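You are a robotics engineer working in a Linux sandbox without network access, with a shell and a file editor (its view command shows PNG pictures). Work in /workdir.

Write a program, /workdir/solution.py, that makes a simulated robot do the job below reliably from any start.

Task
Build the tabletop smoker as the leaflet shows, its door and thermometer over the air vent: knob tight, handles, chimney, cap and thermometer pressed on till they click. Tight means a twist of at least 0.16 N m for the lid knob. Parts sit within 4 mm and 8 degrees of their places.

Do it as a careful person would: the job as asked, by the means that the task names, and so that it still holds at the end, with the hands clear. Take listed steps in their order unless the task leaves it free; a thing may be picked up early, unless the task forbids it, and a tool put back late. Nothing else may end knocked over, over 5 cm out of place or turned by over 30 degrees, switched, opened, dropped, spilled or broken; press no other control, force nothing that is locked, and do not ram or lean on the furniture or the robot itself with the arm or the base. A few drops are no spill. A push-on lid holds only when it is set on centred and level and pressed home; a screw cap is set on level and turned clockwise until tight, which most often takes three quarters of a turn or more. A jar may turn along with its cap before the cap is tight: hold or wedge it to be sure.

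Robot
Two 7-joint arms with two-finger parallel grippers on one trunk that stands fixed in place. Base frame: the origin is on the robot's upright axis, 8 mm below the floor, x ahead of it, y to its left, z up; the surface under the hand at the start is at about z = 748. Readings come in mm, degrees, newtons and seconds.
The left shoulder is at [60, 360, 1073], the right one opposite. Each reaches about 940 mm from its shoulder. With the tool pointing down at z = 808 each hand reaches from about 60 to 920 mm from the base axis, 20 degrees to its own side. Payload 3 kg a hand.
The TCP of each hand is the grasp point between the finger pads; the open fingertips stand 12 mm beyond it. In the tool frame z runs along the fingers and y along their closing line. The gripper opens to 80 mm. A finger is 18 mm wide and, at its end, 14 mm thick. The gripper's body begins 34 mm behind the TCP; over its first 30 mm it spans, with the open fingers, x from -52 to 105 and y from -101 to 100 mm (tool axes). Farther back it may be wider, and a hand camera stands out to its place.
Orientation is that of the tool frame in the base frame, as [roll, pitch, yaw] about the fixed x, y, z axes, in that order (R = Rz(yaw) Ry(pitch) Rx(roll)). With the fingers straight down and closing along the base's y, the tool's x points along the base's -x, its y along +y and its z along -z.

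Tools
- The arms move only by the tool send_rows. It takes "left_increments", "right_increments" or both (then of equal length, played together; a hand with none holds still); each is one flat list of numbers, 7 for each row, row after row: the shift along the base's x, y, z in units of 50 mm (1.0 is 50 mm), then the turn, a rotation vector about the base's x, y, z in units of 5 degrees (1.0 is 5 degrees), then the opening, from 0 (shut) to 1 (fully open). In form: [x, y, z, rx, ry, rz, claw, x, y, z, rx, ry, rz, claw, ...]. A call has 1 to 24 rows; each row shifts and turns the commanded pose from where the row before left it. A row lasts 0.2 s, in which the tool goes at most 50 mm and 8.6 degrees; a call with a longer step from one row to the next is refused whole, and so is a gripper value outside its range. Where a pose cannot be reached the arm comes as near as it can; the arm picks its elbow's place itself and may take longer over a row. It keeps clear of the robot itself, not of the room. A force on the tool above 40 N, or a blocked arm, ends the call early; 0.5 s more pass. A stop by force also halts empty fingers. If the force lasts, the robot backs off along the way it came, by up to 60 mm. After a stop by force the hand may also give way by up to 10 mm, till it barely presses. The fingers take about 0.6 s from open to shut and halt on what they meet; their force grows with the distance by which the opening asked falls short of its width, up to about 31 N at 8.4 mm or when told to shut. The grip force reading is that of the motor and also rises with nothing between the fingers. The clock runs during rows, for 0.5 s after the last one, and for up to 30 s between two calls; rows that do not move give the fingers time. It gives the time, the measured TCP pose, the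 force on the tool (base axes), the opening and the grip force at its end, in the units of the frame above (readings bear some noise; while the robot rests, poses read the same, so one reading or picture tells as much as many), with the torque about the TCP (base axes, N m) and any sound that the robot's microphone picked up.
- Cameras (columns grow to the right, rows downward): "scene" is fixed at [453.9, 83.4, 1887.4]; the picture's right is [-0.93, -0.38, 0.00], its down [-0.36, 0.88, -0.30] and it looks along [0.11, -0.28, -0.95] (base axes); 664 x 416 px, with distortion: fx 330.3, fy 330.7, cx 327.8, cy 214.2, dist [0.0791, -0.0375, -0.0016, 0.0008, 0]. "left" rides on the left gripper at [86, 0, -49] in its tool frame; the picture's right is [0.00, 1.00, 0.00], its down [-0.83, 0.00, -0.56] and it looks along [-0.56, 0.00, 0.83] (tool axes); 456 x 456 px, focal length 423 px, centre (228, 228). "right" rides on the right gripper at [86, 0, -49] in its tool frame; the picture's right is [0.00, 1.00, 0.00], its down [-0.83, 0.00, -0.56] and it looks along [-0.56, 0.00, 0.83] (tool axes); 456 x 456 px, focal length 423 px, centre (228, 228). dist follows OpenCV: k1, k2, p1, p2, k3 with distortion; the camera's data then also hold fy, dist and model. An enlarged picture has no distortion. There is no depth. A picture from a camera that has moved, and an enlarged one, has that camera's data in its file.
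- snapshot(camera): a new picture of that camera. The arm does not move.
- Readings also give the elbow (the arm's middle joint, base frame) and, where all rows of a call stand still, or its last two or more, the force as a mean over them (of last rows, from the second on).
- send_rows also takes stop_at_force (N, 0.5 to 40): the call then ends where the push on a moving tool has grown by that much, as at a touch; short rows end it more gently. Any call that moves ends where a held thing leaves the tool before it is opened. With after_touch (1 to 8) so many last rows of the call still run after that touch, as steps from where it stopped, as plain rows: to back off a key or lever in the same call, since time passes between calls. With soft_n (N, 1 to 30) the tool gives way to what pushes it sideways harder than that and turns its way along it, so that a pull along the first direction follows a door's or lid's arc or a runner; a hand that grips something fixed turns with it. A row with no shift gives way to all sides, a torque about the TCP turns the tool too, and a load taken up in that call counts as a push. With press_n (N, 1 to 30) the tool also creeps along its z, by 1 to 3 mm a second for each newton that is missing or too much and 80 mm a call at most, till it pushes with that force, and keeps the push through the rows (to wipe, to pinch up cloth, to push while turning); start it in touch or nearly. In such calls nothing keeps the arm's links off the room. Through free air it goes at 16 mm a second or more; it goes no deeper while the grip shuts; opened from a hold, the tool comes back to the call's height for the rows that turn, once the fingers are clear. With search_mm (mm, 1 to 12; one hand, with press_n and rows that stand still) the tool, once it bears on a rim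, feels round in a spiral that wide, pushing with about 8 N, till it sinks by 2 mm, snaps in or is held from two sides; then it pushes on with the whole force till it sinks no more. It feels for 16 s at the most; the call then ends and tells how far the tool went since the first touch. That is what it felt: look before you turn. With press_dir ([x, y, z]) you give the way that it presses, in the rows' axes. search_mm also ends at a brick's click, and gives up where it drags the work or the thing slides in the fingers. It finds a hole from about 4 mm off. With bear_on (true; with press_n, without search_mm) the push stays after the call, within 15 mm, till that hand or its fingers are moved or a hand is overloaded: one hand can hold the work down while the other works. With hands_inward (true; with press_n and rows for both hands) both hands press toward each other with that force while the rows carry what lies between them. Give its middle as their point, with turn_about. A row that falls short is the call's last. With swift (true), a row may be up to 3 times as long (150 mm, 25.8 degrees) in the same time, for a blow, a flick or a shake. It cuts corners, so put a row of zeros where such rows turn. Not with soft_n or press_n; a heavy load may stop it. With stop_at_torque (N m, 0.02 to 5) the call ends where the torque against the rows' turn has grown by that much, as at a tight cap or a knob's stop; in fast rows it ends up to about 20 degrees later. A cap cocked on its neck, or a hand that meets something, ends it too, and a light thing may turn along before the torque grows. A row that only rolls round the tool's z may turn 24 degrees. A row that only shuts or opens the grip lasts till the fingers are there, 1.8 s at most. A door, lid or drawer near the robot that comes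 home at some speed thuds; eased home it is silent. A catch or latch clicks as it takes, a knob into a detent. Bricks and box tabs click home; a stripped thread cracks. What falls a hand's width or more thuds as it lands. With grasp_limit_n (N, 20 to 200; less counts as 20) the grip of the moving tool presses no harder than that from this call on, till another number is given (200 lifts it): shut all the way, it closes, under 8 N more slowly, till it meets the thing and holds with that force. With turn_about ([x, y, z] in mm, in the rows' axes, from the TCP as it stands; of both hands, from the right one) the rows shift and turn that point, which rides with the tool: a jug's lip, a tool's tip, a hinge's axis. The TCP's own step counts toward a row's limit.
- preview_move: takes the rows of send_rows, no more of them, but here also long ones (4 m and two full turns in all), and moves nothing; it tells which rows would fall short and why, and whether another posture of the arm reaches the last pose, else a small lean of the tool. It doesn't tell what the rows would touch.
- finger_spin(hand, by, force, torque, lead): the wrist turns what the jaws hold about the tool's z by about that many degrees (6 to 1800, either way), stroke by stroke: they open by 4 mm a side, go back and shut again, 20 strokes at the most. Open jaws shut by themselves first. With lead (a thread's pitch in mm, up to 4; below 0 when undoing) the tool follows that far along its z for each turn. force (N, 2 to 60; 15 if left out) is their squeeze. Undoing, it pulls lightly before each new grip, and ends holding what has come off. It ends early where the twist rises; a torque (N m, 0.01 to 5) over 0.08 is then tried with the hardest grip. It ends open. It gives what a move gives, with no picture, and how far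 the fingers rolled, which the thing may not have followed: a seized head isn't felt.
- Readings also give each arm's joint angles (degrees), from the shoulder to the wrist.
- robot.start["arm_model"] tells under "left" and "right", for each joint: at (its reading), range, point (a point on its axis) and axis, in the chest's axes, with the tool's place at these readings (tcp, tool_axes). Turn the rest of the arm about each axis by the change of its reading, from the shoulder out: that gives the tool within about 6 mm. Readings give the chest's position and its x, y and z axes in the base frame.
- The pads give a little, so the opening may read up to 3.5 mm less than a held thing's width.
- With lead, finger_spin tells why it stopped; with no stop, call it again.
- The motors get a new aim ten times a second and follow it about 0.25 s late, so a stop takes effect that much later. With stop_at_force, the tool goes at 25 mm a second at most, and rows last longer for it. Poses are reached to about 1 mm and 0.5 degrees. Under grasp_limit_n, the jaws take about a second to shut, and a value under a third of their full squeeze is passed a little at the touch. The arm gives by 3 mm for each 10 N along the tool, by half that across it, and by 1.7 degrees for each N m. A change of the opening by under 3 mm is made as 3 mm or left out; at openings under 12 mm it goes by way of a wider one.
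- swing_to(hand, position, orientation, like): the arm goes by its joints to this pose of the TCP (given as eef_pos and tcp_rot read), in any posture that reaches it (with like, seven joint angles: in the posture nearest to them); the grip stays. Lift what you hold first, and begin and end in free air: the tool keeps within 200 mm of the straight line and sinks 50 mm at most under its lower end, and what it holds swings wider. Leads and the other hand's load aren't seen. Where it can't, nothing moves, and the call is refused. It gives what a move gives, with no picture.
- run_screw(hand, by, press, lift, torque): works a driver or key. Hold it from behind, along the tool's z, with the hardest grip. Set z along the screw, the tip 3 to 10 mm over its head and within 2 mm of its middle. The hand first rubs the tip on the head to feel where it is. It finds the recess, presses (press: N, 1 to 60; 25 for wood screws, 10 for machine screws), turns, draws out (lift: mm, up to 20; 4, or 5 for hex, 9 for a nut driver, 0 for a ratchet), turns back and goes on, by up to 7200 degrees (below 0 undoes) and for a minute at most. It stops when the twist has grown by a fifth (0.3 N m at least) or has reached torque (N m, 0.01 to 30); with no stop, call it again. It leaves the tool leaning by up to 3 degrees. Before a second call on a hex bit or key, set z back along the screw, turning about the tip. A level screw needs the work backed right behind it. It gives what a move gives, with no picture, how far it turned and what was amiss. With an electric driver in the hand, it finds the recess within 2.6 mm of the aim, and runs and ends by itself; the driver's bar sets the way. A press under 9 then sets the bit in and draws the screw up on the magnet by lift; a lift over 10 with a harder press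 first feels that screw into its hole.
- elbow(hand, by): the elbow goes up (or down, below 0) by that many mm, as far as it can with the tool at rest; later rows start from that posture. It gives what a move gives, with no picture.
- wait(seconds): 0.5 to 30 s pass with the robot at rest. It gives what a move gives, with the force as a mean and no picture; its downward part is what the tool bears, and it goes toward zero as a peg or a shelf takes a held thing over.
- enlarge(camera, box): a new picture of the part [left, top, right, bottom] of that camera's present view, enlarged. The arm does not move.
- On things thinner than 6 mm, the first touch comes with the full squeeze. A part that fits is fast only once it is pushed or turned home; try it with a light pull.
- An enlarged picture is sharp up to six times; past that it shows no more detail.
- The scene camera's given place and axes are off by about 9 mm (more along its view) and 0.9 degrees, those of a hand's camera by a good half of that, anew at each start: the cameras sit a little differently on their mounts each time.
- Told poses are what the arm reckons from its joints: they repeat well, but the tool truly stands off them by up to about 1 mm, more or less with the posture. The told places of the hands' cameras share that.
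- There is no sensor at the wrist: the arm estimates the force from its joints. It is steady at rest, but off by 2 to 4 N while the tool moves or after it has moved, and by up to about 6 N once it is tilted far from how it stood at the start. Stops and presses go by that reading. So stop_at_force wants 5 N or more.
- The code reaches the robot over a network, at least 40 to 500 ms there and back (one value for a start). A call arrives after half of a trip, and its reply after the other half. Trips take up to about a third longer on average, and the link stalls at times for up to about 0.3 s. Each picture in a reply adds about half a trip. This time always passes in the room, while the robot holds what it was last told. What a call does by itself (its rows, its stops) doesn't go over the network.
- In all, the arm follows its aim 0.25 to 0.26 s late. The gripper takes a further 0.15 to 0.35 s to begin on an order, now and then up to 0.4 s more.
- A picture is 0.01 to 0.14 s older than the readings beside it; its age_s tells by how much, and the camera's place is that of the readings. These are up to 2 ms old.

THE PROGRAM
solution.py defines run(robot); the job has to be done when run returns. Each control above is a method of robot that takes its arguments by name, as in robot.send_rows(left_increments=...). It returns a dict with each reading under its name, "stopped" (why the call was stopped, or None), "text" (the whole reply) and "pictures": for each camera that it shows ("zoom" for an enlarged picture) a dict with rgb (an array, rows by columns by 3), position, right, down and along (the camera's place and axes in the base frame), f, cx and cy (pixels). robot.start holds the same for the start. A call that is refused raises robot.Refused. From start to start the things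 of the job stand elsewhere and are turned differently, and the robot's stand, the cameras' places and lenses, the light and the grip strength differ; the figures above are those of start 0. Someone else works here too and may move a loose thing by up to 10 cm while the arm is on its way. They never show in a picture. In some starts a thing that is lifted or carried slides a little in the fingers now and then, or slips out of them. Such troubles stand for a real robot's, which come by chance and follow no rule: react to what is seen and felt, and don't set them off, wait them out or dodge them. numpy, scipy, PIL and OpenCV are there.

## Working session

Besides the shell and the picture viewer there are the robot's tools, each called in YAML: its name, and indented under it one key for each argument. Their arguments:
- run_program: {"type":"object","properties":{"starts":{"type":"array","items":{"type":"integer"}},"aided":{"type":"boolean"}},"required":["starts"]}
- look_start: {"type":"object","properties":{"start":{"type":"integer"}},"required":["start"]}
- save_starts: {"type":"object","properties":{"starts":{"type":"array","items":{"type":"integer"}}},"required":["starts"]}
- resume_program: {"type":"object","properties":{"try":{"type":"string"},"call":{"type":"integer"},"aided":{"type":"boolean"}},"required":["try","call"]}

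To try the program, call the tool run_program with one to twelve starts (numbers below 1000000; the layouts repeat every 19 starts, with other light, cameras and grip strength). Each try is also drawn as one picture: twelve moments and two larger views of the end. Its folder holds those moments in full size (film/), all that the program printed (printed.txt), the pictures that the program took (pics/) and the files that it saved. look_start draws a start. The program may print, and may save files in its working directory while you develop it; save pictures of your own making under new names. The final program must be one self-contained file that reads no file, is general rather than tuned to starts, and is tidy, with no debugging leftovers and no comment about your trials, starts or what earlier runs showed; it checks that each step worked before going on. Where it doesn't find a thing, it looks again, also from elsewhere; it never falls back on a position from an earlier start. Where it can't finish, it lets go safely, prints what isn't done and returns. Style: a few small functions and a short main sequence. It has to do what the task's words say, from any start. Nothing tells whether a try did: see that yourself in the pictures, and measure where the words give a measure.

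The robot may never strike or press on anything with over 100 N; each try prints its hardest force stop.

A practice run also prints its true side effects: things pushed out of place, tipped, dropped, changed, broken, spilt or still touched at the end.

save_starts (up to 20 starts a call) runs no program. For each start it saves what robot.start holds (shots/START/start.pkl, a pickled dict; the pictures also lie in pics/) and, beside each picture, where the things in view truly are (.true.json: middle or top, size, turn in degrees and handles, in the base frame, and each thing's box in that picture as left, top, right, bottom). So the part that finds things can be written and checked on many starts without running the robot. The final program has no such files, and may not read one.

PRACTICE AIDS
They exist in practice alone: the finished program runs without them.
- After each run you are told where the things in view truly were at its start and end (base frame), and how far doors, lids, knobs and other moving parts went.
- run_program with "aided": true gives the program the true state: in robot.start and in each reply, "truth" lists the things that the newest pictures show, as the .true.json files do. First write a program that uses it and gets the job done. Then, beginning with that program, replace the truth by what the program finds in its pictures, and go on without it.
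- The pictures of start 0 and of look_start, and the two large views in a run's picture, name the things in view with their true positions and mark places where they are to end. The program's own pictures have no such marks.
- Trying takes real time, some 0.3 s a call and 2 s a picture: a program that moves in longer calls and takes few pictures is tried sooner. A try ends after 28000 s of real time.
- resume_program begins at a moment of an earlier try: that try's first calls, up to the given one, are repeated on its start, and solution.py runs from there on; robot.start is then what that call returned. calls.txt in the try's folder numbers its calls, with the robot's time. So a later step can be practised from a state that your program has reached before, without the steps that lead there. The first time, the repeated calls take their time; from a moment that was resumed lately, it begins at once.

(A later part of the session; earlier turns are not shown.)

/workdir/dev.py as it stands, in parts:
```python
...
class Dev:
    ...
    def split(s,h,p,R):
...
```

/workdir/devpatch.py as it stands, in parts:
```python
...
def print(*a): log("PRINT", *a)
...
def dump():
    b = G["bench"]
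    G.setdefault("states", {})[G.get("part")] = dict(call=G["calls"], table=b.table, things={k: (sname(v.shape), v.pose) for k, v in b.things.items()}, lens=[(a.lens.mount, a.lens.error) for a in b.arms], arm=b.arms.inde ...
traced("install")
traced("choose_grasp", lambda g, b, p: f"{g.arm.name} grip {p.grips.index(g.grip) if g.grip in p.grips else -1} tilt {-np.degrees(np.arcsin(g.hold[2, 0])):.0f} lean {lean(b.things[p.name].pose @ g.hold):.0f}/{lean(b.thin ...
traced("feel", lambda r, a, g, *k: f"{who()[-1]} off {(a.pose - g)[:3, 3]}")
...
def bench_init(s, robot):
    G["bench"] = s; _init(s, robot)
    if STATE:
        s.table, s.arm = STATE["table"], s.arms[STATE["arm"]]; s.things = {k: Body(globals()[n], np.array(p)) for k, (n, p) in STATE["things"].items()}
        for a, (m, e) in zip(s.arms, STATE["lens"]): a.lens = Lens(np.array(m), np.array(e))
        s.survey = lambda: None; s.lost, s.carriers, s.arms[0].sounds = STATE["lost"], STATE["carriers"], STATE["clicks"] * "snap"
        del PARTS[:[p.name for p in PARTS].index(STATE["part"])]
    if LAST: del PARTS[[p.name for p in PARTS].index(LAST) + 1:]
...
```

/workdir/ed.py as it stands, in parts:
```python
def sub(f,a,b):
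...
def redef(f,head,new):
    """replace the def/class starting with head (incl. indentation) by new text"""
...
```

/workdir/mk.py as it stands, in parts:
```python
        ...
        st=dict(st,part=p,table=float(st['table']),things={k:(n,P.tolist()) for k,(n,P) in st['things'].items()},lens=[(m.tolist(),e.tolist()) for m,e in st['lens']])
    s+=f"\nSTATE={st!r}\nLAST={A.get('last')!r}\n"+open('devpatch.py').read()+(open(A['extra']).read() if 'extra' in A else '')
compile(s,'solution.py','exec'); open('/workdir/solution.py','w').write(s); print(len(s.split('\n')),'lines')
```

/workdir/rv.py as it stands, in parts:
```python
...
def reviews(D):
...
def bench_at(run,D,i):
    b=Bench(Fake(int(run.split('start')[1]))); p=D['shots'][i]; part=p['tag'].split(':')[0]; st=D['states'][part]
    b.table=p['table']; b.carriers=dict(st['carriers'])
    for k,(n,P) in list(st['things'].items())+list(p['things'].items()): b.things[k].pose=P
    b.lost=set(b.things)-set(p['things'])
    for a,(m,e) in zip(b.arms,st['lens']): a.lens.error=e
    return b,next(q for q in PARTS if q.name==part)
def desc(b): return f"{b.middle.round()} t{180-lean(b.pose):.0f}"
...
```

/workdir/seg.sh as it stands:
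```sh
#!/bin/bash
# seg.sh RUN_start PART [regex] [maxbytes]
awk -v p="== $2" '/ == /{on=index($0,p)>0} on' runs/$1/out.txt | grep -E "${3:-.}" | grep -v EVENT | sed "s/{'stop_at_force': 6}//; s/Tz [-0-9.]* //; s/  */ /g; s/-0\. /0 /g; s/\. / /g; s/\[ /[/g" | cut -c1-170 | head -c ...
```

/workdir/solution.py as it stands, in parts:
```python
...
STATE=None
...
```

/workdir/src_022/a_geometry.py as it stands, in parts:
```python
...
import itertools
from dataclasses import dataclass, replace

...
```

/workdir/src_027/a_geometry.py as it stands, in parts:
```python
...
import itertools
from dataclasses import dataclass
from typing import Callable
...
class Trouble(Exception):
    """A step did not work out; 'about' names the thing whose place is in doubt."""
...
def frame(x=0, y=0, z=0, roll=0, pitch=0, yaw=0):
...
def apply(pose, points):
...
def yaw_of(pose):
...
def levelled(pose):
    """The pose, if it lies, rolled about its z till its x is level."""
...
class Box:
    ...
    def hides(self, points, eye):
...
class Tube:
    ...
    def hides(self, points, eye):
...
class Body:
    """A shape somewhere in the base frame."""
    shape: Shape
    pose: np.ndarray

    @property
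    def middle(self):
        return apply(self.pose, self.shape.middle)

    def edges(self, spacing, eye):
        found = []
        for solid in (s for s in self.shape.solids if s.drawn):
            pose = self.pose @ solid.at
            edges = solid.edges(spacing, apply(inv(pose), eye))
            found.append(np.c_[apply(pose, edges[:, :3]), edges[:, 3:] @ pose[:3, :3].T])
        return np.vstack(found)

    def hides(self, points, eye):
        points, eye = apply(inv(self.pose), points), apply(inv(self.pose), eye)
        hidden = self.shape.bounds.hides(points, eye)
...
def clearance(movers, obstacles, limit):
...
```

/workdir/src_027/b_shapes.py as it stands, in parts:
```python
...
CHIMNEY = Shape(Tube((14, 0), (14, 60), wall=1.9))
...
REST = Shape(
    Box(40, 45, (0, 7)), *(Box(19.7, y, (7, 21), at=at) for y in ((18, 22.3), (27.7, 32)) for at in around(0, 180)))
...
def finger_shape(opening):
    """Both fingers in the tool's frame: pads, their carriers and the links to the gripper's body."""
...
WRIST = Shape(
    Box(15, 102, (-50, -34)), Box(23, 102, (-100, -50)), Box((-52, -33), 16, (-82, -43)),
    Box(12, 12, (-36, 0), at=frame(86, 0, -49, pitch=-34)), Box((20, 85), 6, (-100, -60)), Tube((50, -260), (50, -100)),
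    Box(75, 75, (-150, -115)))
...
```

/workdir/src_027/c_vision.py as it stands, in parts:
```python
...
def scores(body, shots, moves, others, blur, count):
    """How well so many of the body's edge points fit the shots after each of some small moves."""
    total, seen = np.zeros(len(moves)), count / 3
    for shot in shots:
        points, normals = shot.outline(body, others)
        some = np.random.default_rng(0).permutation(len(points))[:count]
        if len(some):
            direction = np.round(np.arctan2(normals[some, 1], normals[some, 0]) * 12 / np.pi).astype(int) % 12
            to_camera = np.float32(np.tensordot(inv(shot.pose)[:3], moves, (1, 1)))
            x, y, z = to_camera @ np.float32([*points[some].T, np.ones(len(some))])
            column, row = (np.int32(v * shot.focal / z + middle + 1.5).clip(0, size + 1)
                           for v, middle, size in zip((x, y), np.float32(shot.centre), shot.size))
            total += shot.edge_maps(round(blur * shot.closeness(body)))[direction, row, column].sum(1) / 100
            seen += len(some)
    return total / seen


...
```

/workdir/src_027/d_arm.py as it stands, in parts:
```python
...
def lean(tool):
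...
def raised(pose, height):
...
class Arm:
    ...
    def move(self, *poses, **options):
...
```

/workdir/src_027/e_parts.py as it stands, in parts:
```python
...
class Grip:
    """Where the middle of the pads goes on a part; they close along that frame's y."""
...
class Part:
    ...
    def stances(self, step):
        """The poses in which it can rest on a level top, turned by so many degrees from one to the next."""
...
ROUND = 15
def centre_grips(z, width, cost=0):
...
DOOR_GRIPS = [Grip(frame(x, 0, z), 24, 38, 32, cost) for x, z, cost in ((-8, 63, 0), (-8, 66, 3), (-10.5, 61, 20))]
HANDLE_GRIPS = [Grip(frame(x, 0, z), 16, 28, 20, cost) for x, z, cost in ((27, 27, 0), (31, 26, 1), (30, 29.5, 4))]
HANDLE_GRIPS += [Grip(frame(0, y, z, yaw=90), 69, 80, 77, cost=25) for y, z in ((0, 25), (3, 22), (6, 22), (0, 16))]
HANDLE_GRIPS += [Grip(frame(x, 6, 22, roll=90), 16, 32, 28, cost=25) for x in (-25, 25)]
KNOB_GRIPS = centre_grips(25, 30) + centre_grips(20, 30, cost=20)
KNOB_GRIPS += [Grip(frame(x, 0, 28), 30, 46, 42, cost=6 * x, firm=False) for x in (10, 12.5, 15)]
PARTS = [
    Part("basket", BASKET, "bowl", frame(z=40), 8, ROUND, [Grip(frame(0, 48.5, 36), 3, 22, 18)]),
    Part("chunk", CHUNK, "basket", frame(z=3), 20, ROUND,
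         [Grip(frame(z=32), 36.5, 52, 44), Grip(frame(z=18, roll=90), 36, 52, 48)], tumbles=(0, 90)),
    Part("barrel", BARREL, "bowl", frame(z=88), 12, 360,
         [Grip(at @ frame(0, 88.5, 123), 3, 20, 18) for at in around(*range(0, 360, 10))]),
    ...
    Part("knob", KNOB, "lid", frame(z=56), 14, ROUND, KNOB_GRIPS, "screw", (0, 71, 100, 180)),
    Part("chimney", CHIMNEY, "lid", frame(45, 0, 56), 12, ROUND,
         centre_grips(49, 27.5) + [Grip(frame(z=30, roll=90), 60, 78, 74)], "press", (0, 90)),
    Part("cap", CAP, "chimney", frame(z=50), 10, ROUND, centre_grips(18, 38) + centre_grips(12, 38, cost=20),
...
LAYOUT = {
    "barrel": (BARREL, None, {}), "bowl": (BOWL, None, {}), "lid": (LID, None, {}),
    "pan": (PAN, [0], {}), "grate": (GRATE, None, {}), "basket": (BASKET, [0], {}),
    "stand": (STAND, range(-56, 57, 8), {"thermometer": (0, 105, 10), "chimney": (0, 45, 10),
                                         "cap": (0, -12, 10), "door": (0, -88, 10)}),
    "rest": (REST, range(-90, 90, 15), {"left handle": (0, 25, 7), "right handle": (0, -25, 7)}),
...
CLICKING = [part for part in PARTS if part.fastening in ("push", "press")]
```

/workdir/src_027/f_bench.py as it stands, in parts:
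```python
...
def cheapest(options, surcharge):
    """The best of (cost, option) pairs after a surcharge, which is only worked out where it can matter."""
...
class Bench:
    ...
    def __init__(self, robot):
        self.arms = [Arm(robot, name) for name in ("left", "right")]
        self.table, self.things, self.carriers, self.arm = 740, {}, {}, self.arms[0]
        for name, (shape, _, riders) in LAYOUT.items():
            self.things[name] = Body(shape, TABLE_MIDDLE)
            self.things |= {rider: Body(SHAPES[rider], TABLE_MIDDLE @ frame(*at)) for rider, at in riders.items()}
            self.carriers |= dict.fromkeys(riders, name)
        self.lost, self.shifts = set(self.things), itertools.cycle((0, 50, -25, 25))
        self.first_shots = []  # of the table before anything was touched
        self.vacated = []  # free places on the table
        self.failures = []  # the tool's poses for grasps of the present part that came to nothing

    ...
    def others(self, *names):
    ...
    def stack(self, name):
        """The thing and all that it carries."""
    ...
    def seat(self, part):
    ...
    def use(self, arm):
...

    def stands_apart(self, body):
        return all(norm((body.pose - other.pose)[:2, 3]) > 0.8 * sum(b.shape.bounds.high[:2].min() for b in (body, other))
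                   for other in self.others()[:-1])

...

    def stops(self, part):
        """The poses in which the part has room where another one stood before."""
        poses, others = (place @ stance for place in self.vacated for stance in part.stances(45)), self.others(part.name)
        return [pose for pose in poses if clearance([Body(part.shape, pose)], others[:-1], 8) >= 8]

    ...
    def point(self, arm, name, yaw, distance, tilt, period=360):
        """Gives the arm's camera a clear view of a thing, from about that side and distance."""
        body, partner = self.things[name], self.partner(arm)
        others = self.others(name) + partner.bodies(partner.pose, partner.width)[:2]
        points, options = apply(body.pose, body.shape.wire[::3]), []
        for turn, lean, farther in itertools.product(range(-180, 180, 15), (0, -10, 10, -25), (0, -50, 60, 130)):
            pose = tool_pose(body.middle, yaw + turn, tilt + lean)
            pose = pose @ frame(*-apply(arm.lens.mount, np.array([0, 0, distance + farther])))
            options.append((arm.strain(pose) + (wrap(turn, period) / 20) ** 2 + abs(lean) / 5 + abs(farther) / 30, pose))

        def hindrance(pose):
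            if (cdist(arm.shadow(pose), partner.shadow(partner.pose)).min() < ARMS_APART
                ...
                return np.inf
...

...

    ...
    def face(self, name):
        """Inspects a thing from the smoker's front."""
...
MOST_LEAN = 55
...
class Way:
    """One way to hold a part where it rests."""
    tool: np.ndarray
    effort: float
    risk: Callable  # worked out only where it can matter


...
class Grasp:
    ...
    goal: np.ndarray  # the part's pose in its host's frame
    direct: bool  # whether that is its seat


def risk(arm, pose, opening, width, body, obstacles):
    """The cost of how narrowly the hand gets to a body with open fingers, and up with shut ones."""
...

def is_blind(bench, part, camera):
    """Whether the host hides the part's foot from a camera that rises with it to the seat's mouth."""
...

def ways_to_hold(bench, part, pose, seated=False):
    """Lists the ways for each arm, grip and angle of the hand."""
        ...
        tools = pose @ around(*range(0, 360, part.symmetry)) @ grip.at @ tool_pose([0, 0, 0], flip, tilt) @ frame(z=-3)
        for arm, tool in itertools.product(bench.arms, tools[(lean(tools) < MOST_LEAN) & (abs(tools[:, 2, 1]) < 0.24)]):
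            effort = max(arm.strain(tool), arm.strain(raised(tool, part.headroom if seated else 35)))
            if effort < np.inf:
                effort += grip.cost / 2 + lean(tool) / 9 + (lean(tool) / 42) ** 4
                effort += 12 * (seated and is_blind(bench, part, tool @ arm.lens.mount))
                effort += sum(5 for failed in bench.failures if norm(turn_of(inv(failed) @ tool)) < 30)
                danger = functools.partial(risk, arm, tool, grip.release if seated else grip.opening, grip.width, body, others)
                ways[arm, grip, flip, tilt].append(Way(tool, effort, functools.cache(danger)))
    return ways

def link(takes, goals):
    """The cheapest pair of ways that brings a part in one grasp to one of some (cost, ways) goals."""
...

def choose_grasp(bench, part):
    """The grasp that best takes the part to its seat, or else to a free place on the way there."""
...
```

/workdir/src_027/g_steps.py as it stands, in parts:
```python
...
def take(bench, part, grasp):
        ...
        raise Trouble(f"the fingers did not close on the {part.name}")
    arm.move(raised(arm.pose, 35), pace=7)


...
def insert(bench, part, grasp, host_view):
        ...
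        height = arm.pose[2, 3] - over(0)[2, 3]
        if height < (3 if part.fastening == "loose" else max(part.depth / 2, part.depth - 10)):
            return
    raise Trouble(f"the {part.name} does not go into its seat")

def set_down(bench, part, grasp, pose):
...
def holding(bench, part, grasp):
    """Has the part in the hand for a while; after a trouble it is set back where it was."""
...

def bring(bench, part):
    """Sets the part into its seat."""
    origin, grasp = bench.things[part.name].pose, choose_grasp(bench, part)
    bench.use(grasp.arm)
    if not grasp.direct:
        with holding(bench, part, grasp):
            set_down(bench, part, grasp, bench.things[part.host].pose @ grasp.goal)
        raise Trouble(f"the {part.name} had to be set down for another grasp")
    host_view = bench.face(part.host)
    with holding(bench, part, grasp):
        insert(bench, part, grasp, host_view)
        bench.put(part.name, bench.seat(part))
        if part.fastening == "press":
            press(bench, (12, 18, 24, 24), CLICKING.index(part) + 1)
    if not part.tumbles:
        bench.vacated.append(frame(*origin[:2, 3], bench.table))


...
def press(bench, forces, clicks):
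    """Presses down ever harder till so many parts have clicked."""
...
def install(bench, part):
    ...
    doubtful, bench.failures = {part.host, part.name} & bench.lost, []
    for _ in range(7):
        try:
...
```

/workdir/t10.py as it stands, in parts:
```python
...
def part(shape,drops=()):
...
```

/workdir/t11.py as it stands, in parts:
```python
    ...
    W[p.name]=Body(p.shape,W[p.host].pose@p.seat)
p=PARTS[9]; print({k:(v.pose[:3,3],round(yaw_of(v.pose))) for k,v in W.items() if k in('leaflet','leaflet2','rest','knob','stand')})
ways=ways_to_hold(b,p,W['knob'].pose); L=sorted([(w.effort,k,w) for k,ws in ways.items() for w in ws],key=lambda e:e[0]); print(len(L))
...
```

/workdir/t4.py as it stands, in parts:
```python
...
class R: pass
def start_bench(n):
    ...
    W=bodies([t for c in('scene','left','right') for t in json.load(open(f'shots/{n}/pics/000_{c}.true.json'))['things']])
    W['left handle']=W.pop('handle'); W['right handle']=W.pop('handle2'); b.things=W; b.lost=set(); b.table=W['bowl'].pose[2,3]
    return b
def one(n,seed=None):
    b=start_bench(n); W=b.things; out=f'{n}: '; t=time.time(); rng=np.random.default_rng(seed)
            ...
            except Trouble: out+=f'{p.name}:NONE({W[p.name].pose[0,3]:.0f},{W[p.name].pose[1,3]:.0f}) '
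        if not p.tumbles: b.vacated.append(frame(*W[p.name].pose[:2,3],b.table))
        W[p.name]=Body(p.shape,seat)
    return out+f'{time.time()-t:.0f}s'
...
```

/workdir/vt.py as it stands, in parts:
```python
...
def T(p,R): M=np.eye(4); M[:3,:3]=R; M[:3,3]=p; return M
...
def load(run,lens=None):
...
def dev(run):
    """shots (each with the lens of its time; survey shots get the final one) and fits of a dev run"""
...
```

```bash
cd /workdir && export OMP_NUM_THREADS=1 OPENBLAS_NUM_THREADS=1 && cat > e2.py <<'E'
from ed import *
sub('e','''HANDLE_GRIPS += [Grip(frame(0, y, z, yaw=90), 69, 80, 77, cost=25) for y, z in ((0, 25), (3, 22), (6, 22), (0, 16))]''',
'''HANDLE_GRIPS += [Grip(frame(0, *at, yaw=90), 69, 80, 77, cost=25) for at in ((0, 25), (3, 22), (6, 22), (7, 27), (0, 16))]''')
sub('f','''        self.vacated = []  # free places on the table
''','''        self.places = []  # where the large parts stood at first
''')
sub('f','''        for shot in shots:
            shot.maps.clear()
''','''        self.places = [frame(*self.things[part.name].pose[:3, 3]) for part in PARTS
                       if not part.tumbles and part.name not in self.lost]
        for shot in shots:
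            shot.maps.clear()
''')
redef('f','def stops','''
    def way_out(self, body):
        """The shift along the table after which the smoker does not stand out over the body."""
        smoker = np.vstack([other.wire for other in map(self.things.get, self.stack("bowl"))])
        away = (body.middle - self.things["bowl"].middle)[:2]
        for shift in np.outer(range(0, 100, 10), away / norm(away)):
            if body.wire[:, 2].min() > self.table + 20 or cdist(body.wire[:, :2] + shift, smoker[:, :2]).min() > 8:
                break
        return frame(*shift)

    def stops(self, part):
        """The poses in which the part has room where another one stood before."""
        bodies = (Body(part.shape, place @ stance) for place in self.places for stance in part.stances(45))
        bodies = (Body(part.shape, self.way_out(body) @ body.pose) for body in bodies)
        return [body.pose for body in bodies if clearance([body], self.others(part.name)[:-1], 8) >= 8]
''')
sub('a','''    def edges(self, spacing, eye):
        found = []
''','''    @property
    def wire(self):
        return apply(self.pose, self.shape.wire)

    def edges(self, spacing, eye):
        found = []
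''')
sub('f','points, options = apply(body.pose, body.shape.wire[::3]), []','points, options = body.wire[::3], []')
sub('f','''    effort: float
''','''    seated: bool
    effort: float
''')
sub('f','''    direct: bool  # whether that is its seat
''','''    seated: bool  # whether that is in a seat or on the table
    final: bool  # whether it is to stay there
''')
redef('f','def is_blind','''
def is_blind(bench, part, seat, camera):
    """Whether the host hides the part's foot from a camera that rises with it to the seat's mouth."""
    foot, eye = (raised(pose, part.depth + 5)[:3, 3] for pose in (seat, camera))
    return bench.things[part.host].hides(foot[None], eye)[0]
''')
sub('f','is_blind(bench, part, tool @ arm.lens.mount)','is_blind(bench, part, pose, tool @ arm.lens.mount)')
sub('f','Way(tool, effort, functools','Way(tool, seated, effort, functools')
redef('f','def choose_grasp','''
def ways_to_pause(bench, part):
    """Lists the ways to hold the part at each stop: on the table, or loosely in the seat of a twin that comes later."""
    twins = [other for other in PARTS[PARTS.index(part) + 1:] if other.shape is part.shape]
    return ([ways_to_hold(bench, part, pose) for pose in bench.stops(part)]
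            + [ways_to_hold(bench, part, raised(bench.seat(twin), 5), seated=True) for twin in twins])


def choose_grasp(bench, part):
    """The grasp that best takes the part to its seat, or else to a stop on the way there."""
    pose, host, stops = bench.things[part.name].pose, bench.things[part.host].pose, []
    takes, goals = ways_to_hold(bench, part, pose), [(0, ways_to_hold(bench, part, bench.seat(part), seated=True))]
    if all(way.risk() == np.inf for ways in takes.values() for way in ways):
        raise Trouble(f"no hand can take the {part.name} where it is")
    for _ in range(3):
        choice = link(takes, goals)[1]
        if choice:
            take, put, arm, grip = choice
            hold = inv(pose) @ take.tool
            return Grasp(arm, grip, hold, inv(host) @ put.tool @ inv(hold), put.seated, final=not stops)
        stops = stops or ways_to_pause(bench, part)
        goals = sorted(((link(stop, goals)[0], stop) for stop in stops), key=lambda goal: goal[0])[:8]
    raise Trouble(f"no hand can bring the {part.name} to its seat")
''')
sub('g','''    arm.move(raised(arm.pose, 35), pace=7)
''','''    shift = bench.way_out(body)
    bench.put(part.name, shift @ body.pose)
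    arm.move(raised(shift @ arm.pose, 5), raised(shift @ arm.pose, 35), pace=7)
''')
redef('g','def bring','''
def bring(bench, part):
    """Sets the part into its seat."""
    grasp = choose_grasp(bench, part)
    bench.use(grasp.arm)
    host_view = grasp.seated and bench.face(part.host)
    with holding(bench, part, grasp):
        if grasp.seated:
            insert(bench, part, grasp, host_view)
        else:
            set_down(bench, part, grasp, bench.things[part.host].pose @ grasp.goal)
        if grasp.final and part.fastening == "press":
            press(bench, (12, 18, 24, 24), CLICKING.index(part) + 1)
    if not grasp.final:
        raise Trouble(f"the {part.name} had to be set down for another grasp")
    bench.put(part.name, bench.seat(part))
''')
sub('g','''max(part.depth / 2, part.depth - 10)):
            return
''','''max(part.depth / 2, part.depth - 10)):
            return bench.put(part.name, bench.things[part.host].pose @ grasp.goal)
''')
sub('devpatch.py','direct {g.direct}','final {g.final} seated {g.seated}')
sub('devpatch.py','clicks=b.clicks)','clicks=b.clicks, places=[p.tolist() for p in b.places])')
sub('devpatch.py','        s.survey = lambda: None;','        s.places = [np.array(p) for p in STATE.get("places", [])]; s.survey = lambda: None;')
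sub('t4.py',"        if not p.tumbles: b.vacated.append(frame(*W[p.name].pose[:2,3],b.table))\n        W[p.name]=Body(p.shape,seat)","        W[p.name]=Body(p.shape,seat); b.carriers[p.name]=p.host")
sub('t4.py',"    return b\n","    b.places=[frame(*W[p.name].pose[:3,3]) for p in PARTS if not p.tumbles]\n    if 'rest' not in W: W['rest']=Body(REST,frame(*(W['left handle'].pose+W['right handle'].pose)[:2,3]/2,b.table,yaw=yaw_of(W['left handle'].pose)))\n    return b\n")
sub('t4.py','g.direct','g.final')
sub('rv.py',"    b.lost=set","    s0=D['states']['basket']['things']; b.places=[frame(*s0[q.name][1][:3,3]) for q in PARTS if not q.tumbles]\n    b.lost=set")
E
python3 e2.py; cat > t12.py <<'E'
from rv import *
for run,k in (('029_start1018',2),('029_start2033',2),('029_start2033',3),('029_start1007',0)):
    S,D=dev(run); R=reviews(D); b,p=bench_at(run,D,R[k][0]); W=b.things; t=time.time(); print(run,p.name,desc(W[p.name]))
    try:
        for _ in range(4):
            g=choose_grasp(b,p); goal=W[p.host].pose@g.goal; print('  ',g.arm.name,p.grips.index(g.grip),round(lean(W[p.name].pose@g.hold)),round(lean(goal@g.hold)),desc(Body(p.shape,goal)),g.seated,g.final,round(time.time()-t))
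            W[p.name].pose=raised(goal,-3*g.seated)
            if g.final: break
    except Trouble as e: print(e)
E
python3 t12.py; N="[32,1015]" python3 t4.py pan; cat pl.py | head -c 2500
```

```text
029_start1018 left handle [ 608. -746.  747.] t88
   right 9 2 0 [ 591. -146.  746.] t90 False False 17
   right 6 48 42 [ 662. -264.  934.] t0 True True 19
029_start2033 left handle [880. -98. 757.] t0
   right 1 12 12 [699. 139. 936.] t0 True False 15
   left 6 0 0 [634. 356. 931.] t0 True True 19
029_start2033 left handle [880. -99. 757.] t2
   right 1 12 12 [699. 139. 936.] t0 True False 16
   left 6 0 0 [634. 356. 931.] t0 True True 20
029_start1007 left handle [ 880. -100.  761.] t0
   right 1 18 18 [697. 139. 940.] t0 True False 15
   left 6 0 0 [633. 356. 935.] t0 True True 18
32: pan:r36 >(485,400,0) pan:l0* 64s
1015: pan:r12 >(483,334,0) pan:l0* 83s
"""planner on the drop dataset"""
from vt import *
E=pickle.load(open('drops.pkl','rb')); run=None
class R: pass
def bench_of(D,n,name):
    r=R(); r.start=pickle.load(open(f'shots/{n%19}/start.pkl','rb')); b=Bench(r); st=D['states']['chunk']
    b.things={k:Body(globals()[s],P) for k,(s,P) in st['things'].items()}; b.table=st['table']; b.lost=set(); b.carriers={}
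    for p in PARTS:
        if p.name==name: return b,p
        if not p.tumbles: b.vacated.append(frame(*b.things[p.name].pose[:2,3],b.table))
        b.put(p.name,b.seat(p))
def tell(g,p,a,c): return f"{g.arm.name[0]} grip{p.grips.index(g.grip)} lean {lean(a@g.hold):.0f}/{lean(c@g.hold):.0f} ->{180-lean(c):.0f}"
if __name__=='__main__':
  for k in eval(sys.argv[1]):
    e=E[k]; t=time.time(); P=pickle.load(open(f'/tmp/ff{k}.pkl','rb'))
    if P[2,2]>.9 or k in(8,10,28,51): continue
    if e['run']!=run: run=e['run']; S,D=dev(run)
    b,p=bench_of(D,int(run[9:]),e['name']); b.put(p.name,levelled(P) if p.symmetry==ROUND else P); P=b.things[p.name].pose
    out=[]
    try:
        for _ in range(4):
            g=choose_grasp(b,p); Q=b.things[p.host].pose@g.goal; out.append(tell(g,p,b.things[p.name].pose,Q)); b.put(p.name,levelled(Q) if p.symmetry==ROUND else Q)
            if g.direct: break
    except Trouble as x: out.append('NONE')
    print(k,p.name,f'tilt {np.degrees(np.arccos(P[2,2])):.0f}',out,f'{time.time()-t:.0f}s',flush=True)
```

```bash
cd /workdir && for a in "024_start2 door" "024_start2 chimney" "024_start6 cap" "025_start22 chimney" "029_start2033 door" "020_start6 thermometer"; do echo "# $a"; ./seg.sh $a "choose|FOUND|PRINT" 900 | sed 's/the .* hand was stopped.*left the tool.*/slip/; s/choose_grasp//; s/j3.*//' | head -7; done | head -c 4500; cat pd.py | head -c 2500
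```

```text
# 024_start2 door
424|201  right grip 0 tilt 18 lean 18/18 direct True 
480|228 PRINT door: slip
611|292  left grip 0 tilt -48 lean 41/48 direct True 
# 024_start2 chimney
1980|900  left grip 0 tilt 12 lean 12/12 direct True 
2200|999 PRINT chimney: the chimney did not click
2326|1064  left grip 0 tilt 18 lean 17/18 direct True 
2397|1090 PRINT chimney: slip
2526|1156  left grip 0 tilt 18 lean 17/18 direct True 
2757|1255 PRINT chimney: the chimney did not click
2882|1320  left grip 0 tilt 18 lean 18/18 direct True 
# 024_start6 cap
1707|875  right grip 0 tilt 12 lean 12/12 direct True 
1744|894 PRINT cap: slip
1857|957  left grip 0 tilt 18 lean 17/18 direct True 
1920|973 PRINT cap: the cap is not where it was expected
2040|1037  left grip 0 tilt -18 lean 4/18 direct True 
2118|1061 PRINT cap: something is in the way of the left hand
2235|1125  left grip 0 tilt -18 lean 3/18 direct True 
# 025_start22 chimney
1323|702  left grip 0 tilt 12 lean 12/12 direct True 
1364|728 PRINT chimney: slip
1477|792 review FOUND chimney [593.4 -116.7 781.2] tilt 0
1477|792  left grip 0 tilt 12 lean 12/12 direct True 
# 029_start2033 door
424|204  right grip 0 tilt 12 lean 12/12 direct True 
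479|231 PRINT door: slip
606|295 review FOUND door [585.7 -9.7 745.7] tilt 100
606|295  left grip 0 tilt 78 lean 2/12 direct False 
707|323 PRINT door: the door had to be set down for another grasp
836|387 review FOUND door [510.7 400.8 738.6] tilt 86
836|387  left grip 0 tilt 54 lean 32/54 direct True 
# 020_start6 thermometer
1178|650  right grip 0 tilt 6 
1250|687 PRINT thermometer: slip
1250|687  right grip 0 tilt 12 
1328|734 PRINT The smoker is built.
from pl import *
def why(b,p,P,seated=False):
    W=ways_to_hold(b,p,P,seated); C=collections.Counter(); T=dict(b.things,table=b.others()[-1]); T[p.name]=Body(p.shape,P)
    L=[(key,w) for key in W for w in W[key]]
    for i in np.random.default_rng(0).permutation(len(L))[:200]:
        (arm,grip,_,_),w=L[i]; g=p.grips.index(grip)
        if w.risk()<np.inf: C[f'OK{arm.name[0]}{g}/{lean(w.tool)//20*20:.0f}']+=1; continue
        H=arm.bodies(w.tool,grip.release if seated else grip.opening)
        bad=[f'{"FHA"[j]}:{n[-6:]}' for j,h in enumerate(H) for n,o in T.items() if clearance([h],[o],3)<(2.5 if j else .8)]
        C[bad[0] if bad else 'way']+=1
    return len(L),dict(C.most_common(9))
for k in eval(sys.argv[1]):
    e=E[k]; P=pickle.load(open(f'/tmp/ff{k}.pkl','rb')); S,D=dev(e['run'])
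    b,p=bench_of(D,int(e['run'][9:]),e['name']); b.put(p.name,levelled(P) if p.symmetry==ROUND else P); P=b.things[p.name].pose
    print(k,p.name,b.things[p.name].middle-[0,0,b.table],why(b,p,P))
    if len(sys.argv)>2: print('   seat',why(b,p,b.seat(p),True))
```

```bash
cd /workdir && export OMP_NUM_THREADS=1 OPENBLAS_NUM_THREADS=1 && cat > sd.py <<'E'
"""sd.py cases [why]: planner on made-up drops near each part's origin"""
from t4 import *
STANDS=[*range(19),1007,1015,1018,32]; SMALL=[p for p in PARTS if p.tumbles]
def why(b,p,P,seated=False):
    W=ways_to_hold(b,p,P,seated); C=collections.Counter(); T=dict(b.things,table=b.others()[-1]); T[p.name]=Body(p.shape,P)
    L=[(key,w) for key in W for w in W[key]]
    for i in np.random.default_rng(0).permutation(len(L))[:150]:
        (arm,grip,_,_),w=L[i]; g=p.grips.index(grip)
        if w.risk()<np.inf: C[f'OK{arm.name[0]}{g}']+=1; continue
        H=arm.bodies(w.tool,grip.release if seated else grip.opening)
        bad=[f'{"FHA"[j]}:{n[-5:]}' for j,h in enumerate(H) for n,o in T.items() if clearance([h],[o],3)<(2.5 if j else .8)]
        C[bad[0] if bad else 'way']+=1
    return ' '.join(f'{k}={v}' for k,v in C.most_common(6))
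def case(k):
    rng=np.random.default_rng(k); p=SMALL[k%8]
    while True:
        n=STANDS[rng.integers(23)]; b=start_bench(n); W=b.things
        if p.name in W: break
    W.pop('leaflet',None); W.pop('leaflet2',None)
    for q in PARTS[:PARTS.index(p)]: W[q.name]=Body(q.shape,W[q.host].pose@q.seat); b.carriers[q.name]=q.host
    st=[s for s in p.stances(360)]
    while True:
        P=frame(*W[p.name].pose[:2,3]+rng.normal(0,60,2),b.table,yaw=rng.uniform(0,360))@st[rng.integers(len(st))]
        if clearance([Body(p.shape,P)],b.others(p.name)[:-1],1)>=1: break
    W[p.name].pose=P
    return n,b,p
if __name__=='__main__':
  for k in eval(sys.argv[1]):
    n,b,p=case(k); W=b.things; t=time.time(); P=W[p.name].pose; out=f"{k} s{n} {p.name[:5]} ({P[0,3]:.0f},{P[1,3]:.0f}) t{180-lean(P):.0f}:"
    try:
        for _ in range(4):
            g=choose_grasp(b,p); Q=W[p.host].pose@g.goal; out+=f" {g.arm.name[0]}{p.grips.index(g.grip)} {lean(W[p.name].pose@g.hold):.0f}/{lean(Q@g.hold):.0f}>{180-lean(Q):.0f}"; W[p.name].pose=levelled(Q) if p.symmetry==ROUND else Q
            if g.final: break
        else: out+=' NONE loop'
    except Trouble as x: out+=' NONE '+str(x).split()[3]+' '+why(b,p,W[p.name].pose)
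    print(out,f'{time.time()-t:.0f}s',flush=True)
E
timeout 3400 python3 sd.py "range(112)" > sd.out 2>&1; wc -l sd.out; grep NONE sd.out | head -c 5000
```

```text
Still running in the background as job /tmp/bash_jobs.1000/446d0bad35df (pid 10825).
```

```bash
cd /workdir && wc -l sd.out; grep NONE sd.out | head -c 5000; grep -v NONE sd.out | head -c 2500
```

```text
40 sd.out
1 s10 door (681,-131) t90: NONE take F:lid=61 F:door=29 F:stand=27 H:lid=19 F:table=11 H:knob=2 3s
2 s1007 left  (987,-30) t180: NONE take  1s
3 s18 right (966,-304) t115: NONE take F:rest=35 1s
4 s16 knob (890,-200) t180: NONE bring F:table=106 H:table=12 OKr2=11 H:arrel=11 OKr3=8 A:stand=1 281s
10 s17 left  (850,-329) t180: NONE bring F:table=105 F:rest=20 H:lid=17 OKr7=7 F:lid=1 38s
11 s3 right (1012,-279) t90: NONE take  1s
14 s3 cap (558,-261) t153: NONE bring F:table=126 OKr3=5 OKl3=4 OKr2=4 F:stand=4 H:stand=3 220s
15 s1018 therm (468,-415) t180: NONE bring H:bowl=54 F:table=51 H:arrel=15 H:stand=10 F:stand=8 H:meter=5 218s
18 s1015 left  (839,-55) t115: NONE take  1s
19 s13 right (543,-777) t180: NONE bring F:table=111 F:knob=18 OKr7=11 H:knob=5 H:table=4 H:rest=1 89s
21 s6 chimn (621,-26) t90: NONE take F:bowl=150 22s
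26 s1007 left  (962,-62) t90: NONE take  1s
28 s15 knob (542,-520) t180: NONE bring F:table=107 OKr2=18 OKr3=13 H:table=12 191s
31 s12 therm (604,-86) t68: NONE take F:table=58 H:bowl=56 F:stand=36 24s
34 s1 left  (948,-368) t180: NONE take F:table=8 1s
35 s2 right (968,-416) t90: NONE take  1s
39 s32 therm (448,182) t180: NONE bring F:stand=37 F:table=35 H:meter=22 OKr4=15 H:bowl=12 H:table=8 196s
0 s1007 chunk (435,340) t90: l1 0/0>90 l0 54/36>0 l0 0/0>0 82s
5 s15 chimn (642,-81) t0: r0 24/24>0 2s
6 s10 cap (679,-312) t90: r0 42/48>0 1s
7 s1018 therm (488,-403) t90: r1 6/16>68 l0 26/42>0 98s
8 s16 chunk (407,53) t0: l0 0/0>0 1s
9 s9 door (699,-240) t90: r2 42/48>0 2s
12 s14 knob (514,-650) t71: r0 23/48>0 4s
13 s1015 chimn (335,129) t90: l2 0/0>90 l0 42/48>0 34s
16 s12 chunk (505,70) t90: l1 0/0>90 r0 54/36>0 r0 0/0>0 87s
17 s17 door (521,-233) t90: r2 42/48>0 2s
20 s1015 knob (743,-50) t71: r0 17/54>0 7s
22 s17 cap (538,-217) t51: r0 15/36>0 1s
23 s0 therm (470,-351) t68: r0 40/40>68 r0 38/30>0 107s
24 s8 chunk (488,-151) t0: r0 0/0>0 1s
25 s11 door (354,-156) t90: l0 12/12>90 r0 36/54>0 12s
27 s0 right (509,-830) t90: r6 0/0>90 r6 42/48>0 10s
29 s1018 chimn (284,-508) t90: l0 42/48>0 r0 0/0>0 40s
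30 s2 cap (474,-177) t90: l0 36/54>0 1s
32 s1015 chunk (506,190) t0: l0 0/0>0 1s
33 s1015 door (508,4) t90: r2 42/48>0 2s
36 s8 knob (418,-519) t0: r0 0/0>0 1s
37 s3 chimn (650,-86) t0: l0 12/12>0 6s
38 s5 cap (564,-216) t51: l0 27/24>0 1s
```

```bash
cd /workdir && pkill -f sd.py; export OMP_NUM_THREADS=1 OPENBLAS_NUM_THREADS=1; python3 - <<'E'
import pickle,collections,numpy as np,os
E=pickle.load(open('drops.pkl','rb')); print(E[0].keys()); C=collections.defaultdict(list)
for k,e in enumerate(E):
    if os.path.exists(f'/tmp/ff{k}.pkl'):
        P=pickle.load(open(f'/tmp/ff{k}.pkl','rb')); C[e['name'].split()[-1]].append(round(np.degrees(np.arccos(P[2,2]))))
for k,v in C.items(): print(k,sorted(v))
E
cat > t12.py <<'E'
from sd import *
n,b,p=case(4); W=b.things
for p in (PARTS[9],PARTS[11],PARTS[12],PARTS[5]):
  print(p.name)
  for s in p.stances(360):
    ok=collections.defaultdict(set)
    for yaw in (0,90,180,270):
        P=frame(570,216,b.table,yaw=yaw)@s
        for k,ws in ways_to_hold(b,p,P).items():
            if k[0].name=='left' and k[3] not in ok[p.grips.index(k[1]),k[2]] and any(w.risk()<np.inf for w in ws[::3]): ok[p.grips.index(k[1]),k[2]].add(k[3])
        if p.symmetry==ROUND and abs(s[2,2])>.99: break
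    def runs(v):
        v=sorted(v); return ','.join(f'{g[0][1]}..{g[-1][1]}' for _,g in itertools.groupby(enumerate(v),lambda e:e[1]-6*e[0]) for g in [list(g)])
    print('  t',round(180-lean(s)),' '.join(f"{k[0]}/{k[1]}:{runs(v)}" for k,v in sorted(ok.items()) if v and (k[1]==0 or p.symmetry!=ROUND)))
E
python3 t12.py | head -c 5000
```

```text
dict_keys(['run', 'name', 'idx', 'origin', 'true', 'table', 'n'])
chunk [0, 0, 0, 0, 0, 89, 89, 93]
door [2, 7, 8, 97, 98, 98, 99, 100]
handle [1, 3, 4, 5, 8, 8, 8, 82, 87, 89, 92, 92, 102, 109, 178, 179]
knob [0, 0, 0, 0, 1, 1]
chimney [2, 82, 86, 88, 88, 90, 90, 104]
cap [0, 1, 1, 1, 1, 1, 1, 2]
thermometer [69, 88, 91, 175, 178, 178, 179, 179]
knob
  t 0 0/0:-54..36 1/0:-54..36 2/0:-54..30 3/0:-54..30 4/0:-54..36 5/0:-54..36 6/0:-54..36
  t 71 0/0:-120..-42,24..102 1/0:-126..-42,54..90 2/0:-120..-42,24..102 3/0:-120..-42,66..78 4/0:-126..-36 5/0:-126..-36 6/0:-126..-30
  t 100 0/0:-150..-72,48..132 1/0:-150..-66,84..114 2/0:-150..-72,48..132 3/0:-150..-66,72..126 4/0:-150..-66 5/0:-150..-66 6/0:-150..-60
  t 180 2/0:-180..-150,132..174 3/0:-180..-150,132..174
cap
  t 0 0/0:-54..30 1/0:-54..30 2/0:-18..18 3/0:-18..18
  t 51 0/0:-66..-36,36..66 1/0:-102..-18 3/0:-60..-42
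  t 90 0/0:-144..-60,36..120 1/0:-144..-54,42..120 2/0:-144..-60,36..120 3/0:-144..-54,42..120
  t 153 0/0:150..156 2/0:-180..-180,-162..-144,144..174 3/0:-180..-126,150..174
thermometer
  t 68 0/0:-66..-66,66..66 1/0:-120..-36 3/0:-66..-66
  t 90 0/0:-144..-60,36..120 1/0:-144..-54,42..120 2/0:-144..-60,36..120 3/0:-144..-54,42..120 4/0:-144..-60,54..120
  t 180 2/0:-150..-150,132..150 3/0:-156..-150,132..144 4/0:-180..-138,126..174
right handle
  t 90 4/0:-96..-84 4/180:84..96 5/0:-138..-60 5/180:42..120 6/0:-138..-60 6/180:42..120 8/0:-180..-150,132..144,156..174 8/180:-180..-156,138..174 9/0:-180..-156,138..174 9/180:-180..-150,132..144,156..174
  t 115 4/0:-144..-84 4/180:84..144 5/0:-162..-84 5/180:66..144 6/0:-162..-84 6/180:66..144 7/0:-138..-90,90..138 7/180:-138..-90,90..138
  t 180 7/0:-180..-150,132..174 7/180:-180..-150,132..174
```

```bash
cd /workdir && export OMP_NUM_THREADS=1 OPENBLAS_NUM_THREADS=1 && cat > e2.py <<'E'
from ed import *
sub('e','''HANDLE_GRIPS += [Grip(frame(x, 6, 22, roll=90), 16, 32, 28, cost=25) for x in (-25, 25)]
''','''HANDLE_GRIPS += [Grip(frame(x, 6, 22, roll=90), 16, 32, 28, cost=abs(x)) for x in (-34, -25, 25, 34)]
HANDLE_GRIPS += [Grip(frame(30, 0, 16), 16, 32, 28, cost=25, firm=False)]
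''')
sub('e','''HANDLE_GRIPS = [Grip(frame(x, 0, z), 16''','''DOOR_GRIPS += [Grip(frame(-8.5, 0, 42), 60, 74, 70, cost=40, firm=False)]
HANDLE_GRIPS = [Grip(frame(x, 0, z), 16''')
sub('e','''PARTS = [
''','''CHIMNEY_GRIPS = centre_grips(49, 27.5) + [Grip(frame(z=30, roll=90), 60, 78, 74)]
CHIMNEY_GRIPS += [Grip(frame(x, 0, 11), 27.5, 44, 40, firm=False) for x in (0, 4)]
PARTS = [
''')
sub('e','''    Part("chimney", CHIMNEY, "lid", frame(45, 0, 56), 12, ROUND,
         centre_grips(49, 27.5) + [Grip(frame(z=30, roll=90), 60, 78, 74)], "press", (0, 90)),''','''    Part("chimney", CHIMNEY, "lid", frame(45, 0, 56), 12, ROUND, CHIMNEY_GRIPS, "press", (0, 90)),''')
sub('a','from dataclasses import dataclass','from dataclasses import dataclass, replace')
sub('f','''        for arm, tool in itertools.product(bench.arms, tools[(lean(tools) < MOST_LEAN) & (abs(tools[:, 2, 1]) < 0.24)]):
''','''        tools = tools[(lean(tools) < MOST_LEAN) & (abs(tools[:, 2, 1]) < 0.24)]
        for shape in (finger_shape(grip.release), WRIST):
            tools = tools[(tools[:, 2, :3] @ shape.wire.T).min(1) + tools[:, 2, 3] > bench.table]
        for arm, tool in itertools.product(bench.arms, tools):
''')
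redef('f','def link','''
def best_way(ways):
    return cheapest([(way.effort, way) for way in ways], lambda way: way.risk())


def link(takes, puts):
    """The least cost of moving a part in one grasp, and the arm, grip and angle for it."""
    efforts = {key: sum(min(way.effort for way in ways[key]) for ways in (takes, puts)) for key in takes if key in puts}
    return cheapest([(effort, key) for key, effort in efforts.items()],
                    lambda key: best_way(takes[key])[0] + best_way(puts[key])[0] - efforts[key])


def by_way_of(stops, puts):
    """The ways to put a part down at any of the stops, each with the cost of going on from there."""
    merged = collections.defaultdict(list)
    for stop in stops:
        onward = link(stop, puts)[0]
        for key, ways in stop.items() if onward < np.inf else ():
            merged[key] += [replace(way, effort=way.effort + onward) for way in ways]
    return merged
''')
redef('f','def choose_grasp','''
def choose_grasp(bench, part):
    """The grasp that best takes the part to its seat, or else to a stop on the way there."""
    pose, host, stops = bench.things[part.name].pose, bench.things[part.host].pose, []
    takes, puts = ways_to_hold(bench, part, pose), ways_to_hold(bench, part, bench.seat(part), seated=True)
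    if best_way(itertools.chain(*takes.values()))[1] is None:
        raise Trouble(f"no hand can take the {part.name} where it is")
    for _ in range(4):
        key = link(takes, puts)[1]
        if key:
            hold, put = inv(pose) @ best_way(takes[key])[1].tool, best_way(puts[key])[1]
            return Grasp(*key[:2], hold, inv(host) @ put.tool @ inv(hold), put.seated, final=not stops)
        stops = stops or ways_to_pause(bench, part)
        puts = by_way_of(stops, puts)
    raise Trouble(f"no hand can bring the {part.name} to its seat")
''')
sub('g','for _ in range(7):','for _ in range(9):')
E
python3 e2.py; timeout 570 python3 sd.py "[15,4,10,19,39,14,1,3,34,0]"
```

```text
15 s1018 therm (468,-415) t180: r4 42/48>90 r0 42/48>0 58s
4 s16 knob (890,-200) t180: r2 30/50>100 r0 46/54>0 40s
10 s17 left  (850,-329) t180: r7 18/47>115 r5 13/12>90 l6 42/48>0 22s
19 s13 right (543,-777) t180: NONE bring OKr7=46 F:knob=13 OKr12=8 H:knob=8 H:rest=4 H:pan=3 64s
39 s32 therm (448,182) t180: l4 42/48>90 l0 42/48>0 42s
14 s3 cap (558,-261) t153: r2 21/42>90 r0 42/48>0 32s
1 s10 door (681,-131) t90: NONE take F:lid=34 H:lid=18 F:table=2 1s
3 s18 right (966,-304) t115: NONE take F:rest=7 1s
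34 s1 left  (948,-368) t180: NONE take  1s
0 s1007 chunk (435,340) t90: l1 0/0>90 l0 54/36>0 l0 0/0>0 50s
```

```bash
cd /workdir && export OMP_NUM_THREADS=1 OPENBLAS_NUM_THREADS=1 && cat > e2.py <<'E'
from ed import *
sub('f','''        self.places = [frame(*self.things[part.name].pose[:3, 3]) for part in PARTS
                       if not part.tumbles and part.name not in self.lost]
''','''        self.note_places()
''')
sub('f','''    def stands_apart(self, body):''','''    def note_places(self):
        feet = [self.things[part.name].pose[:3, 3] for part in PARTS
                if part.fastening == "loose" and part.name in LAYOUT.keys() - self.lost]
        self.places = [frame(*(a + b) / 2) for a, b in itertools.combinations_with_replacement(feet, 2) if norm(a - b) < 300]

    def stands_apart(self, body):''')
sub('f','self.places = []  # where the large parts stood at first','self.places = []  # on the table: where parts stood at first, and between neighbours')
sub('f','"""The poses in which the part has room where another one stood before."""','"""The poses in which there is room to set the part down."""')
sub('t4.py',"b.places=[frame(*W[p.name].pose[:3,3]) for p in PARTS if not p.tumbles]","b.note_places()")
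sub('rv.py',"    s0=D['states']['basket']['things']; b.places=[frame(*s0[q.name][1][:3,3]) for q in PARTS if not q.tumbles]\n","")
sub('rv.py',"    b.table=p['table'];","    for k,(n,P) in D['states']['basket']['things'].items(): b.things[k].pose=P\n    b.lost=set(); b.note_places(); b.table=p['table'];")
E
python3 e2.py; timeout 3400 python3 sd.py "[19,*range(40,136)]" > sd.out 2>&1
```

```text
Still running in the background as job /tmp/bash_jobs.1000/b560fb8d6fc2 (pid 11407).
```

```bash
sleep 575
```

```text
(no output)
```

```bash
sleep 575
```

```text
(no output)
```

```bash
cd /workdir && wc -l sd.out; grep NONE sd.out | head -c 4000; head -1 sd.out
```

```text
59 sd.out
52 s32 knob (951,-118) t100: NONE take  1s
57 s1 door (666,-229) t90: NONE take H:lid=58 F:lid=28 F:table=10 H:bowl=6 H:pan=5 3s
59 s18 right (1007,-316) t115: NONE take  1s
67 s18 right (992,-377) t90: NONE take  1s
68 s11 knob (389,-360) t71: NONE take F:stand=150 3s
69 s1 chimn (602,89) t90: NONE take H:bowl=131 H:arrel=10 H:meter=7 H:imney=2 19s
74 s4 left  (962,-313) t180: NONE take F:andle=3 1s
83 s17 right (871,-414) t115: NONE take F:knob=30 1s
86 s32 cap (624,148) t153: NONE take H:bowl=130 F:table=16 way=2 H:meter=1 H:stand=1 8s
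87 s14 therm (605,-262) t90: NONE take F:bowl=150 6s
96 s1007 chunk (530,217) t90: NONE take F:stand=83 H:bowl=67 11s
19 s13 right (543,-777) t180: r7 42/23>115 l6 13/12>90 r6 42/48>0 116s
```

```bash
cd /workdir && pkill -f sd.py; export OMP_NUM_THREADS=1 OPENBLAS_NUM_THREADS=1; N="[0,2,7,1007]" python3 t4.py; python3 fk.py | tail -2; cp -r src src_030 && python3 mk.py
```

```text
0: bask:r0 chun:r0 barr:r0 door:l18 left:r-18(0,6)* righ:r-18(0,6)* pan:r-6(0,4)* grat:r12 lid:r0 chim:r0 cap:r0 ther:r0 36s
2: bask:l0 chun:l0 barr:l0 door:r12 left:r18(0,7)* righ:r6(0,6)* pan:r6(0,4)* grat:l0 lid:r12 knob:r-48 chim:l12 cap:l12 ther:r0 26s
7: bask:l0 chun:r0 barr:l0 door:r12 left:r18(4,7)* righ:r24(0,7)* pan:r0* grat:r12 lid:r0 knob:r0 chim:r12 cap:r12 ther:r0 22s
1007: bask:l0 chun:l0 barr:l0 door:r12 left:r42(11,18)* righ:r18(0,7)* pan:l0* grat:l0 lid:l-12 knob:r30 chim:l0 cap:l0 ther:l0 30s
left 3 [ 696.8   136.39 1036.49] -20 0 42.0
left 5 [ 696.82  136.43 1071.49] -20 0 42.0
1648 lines
```

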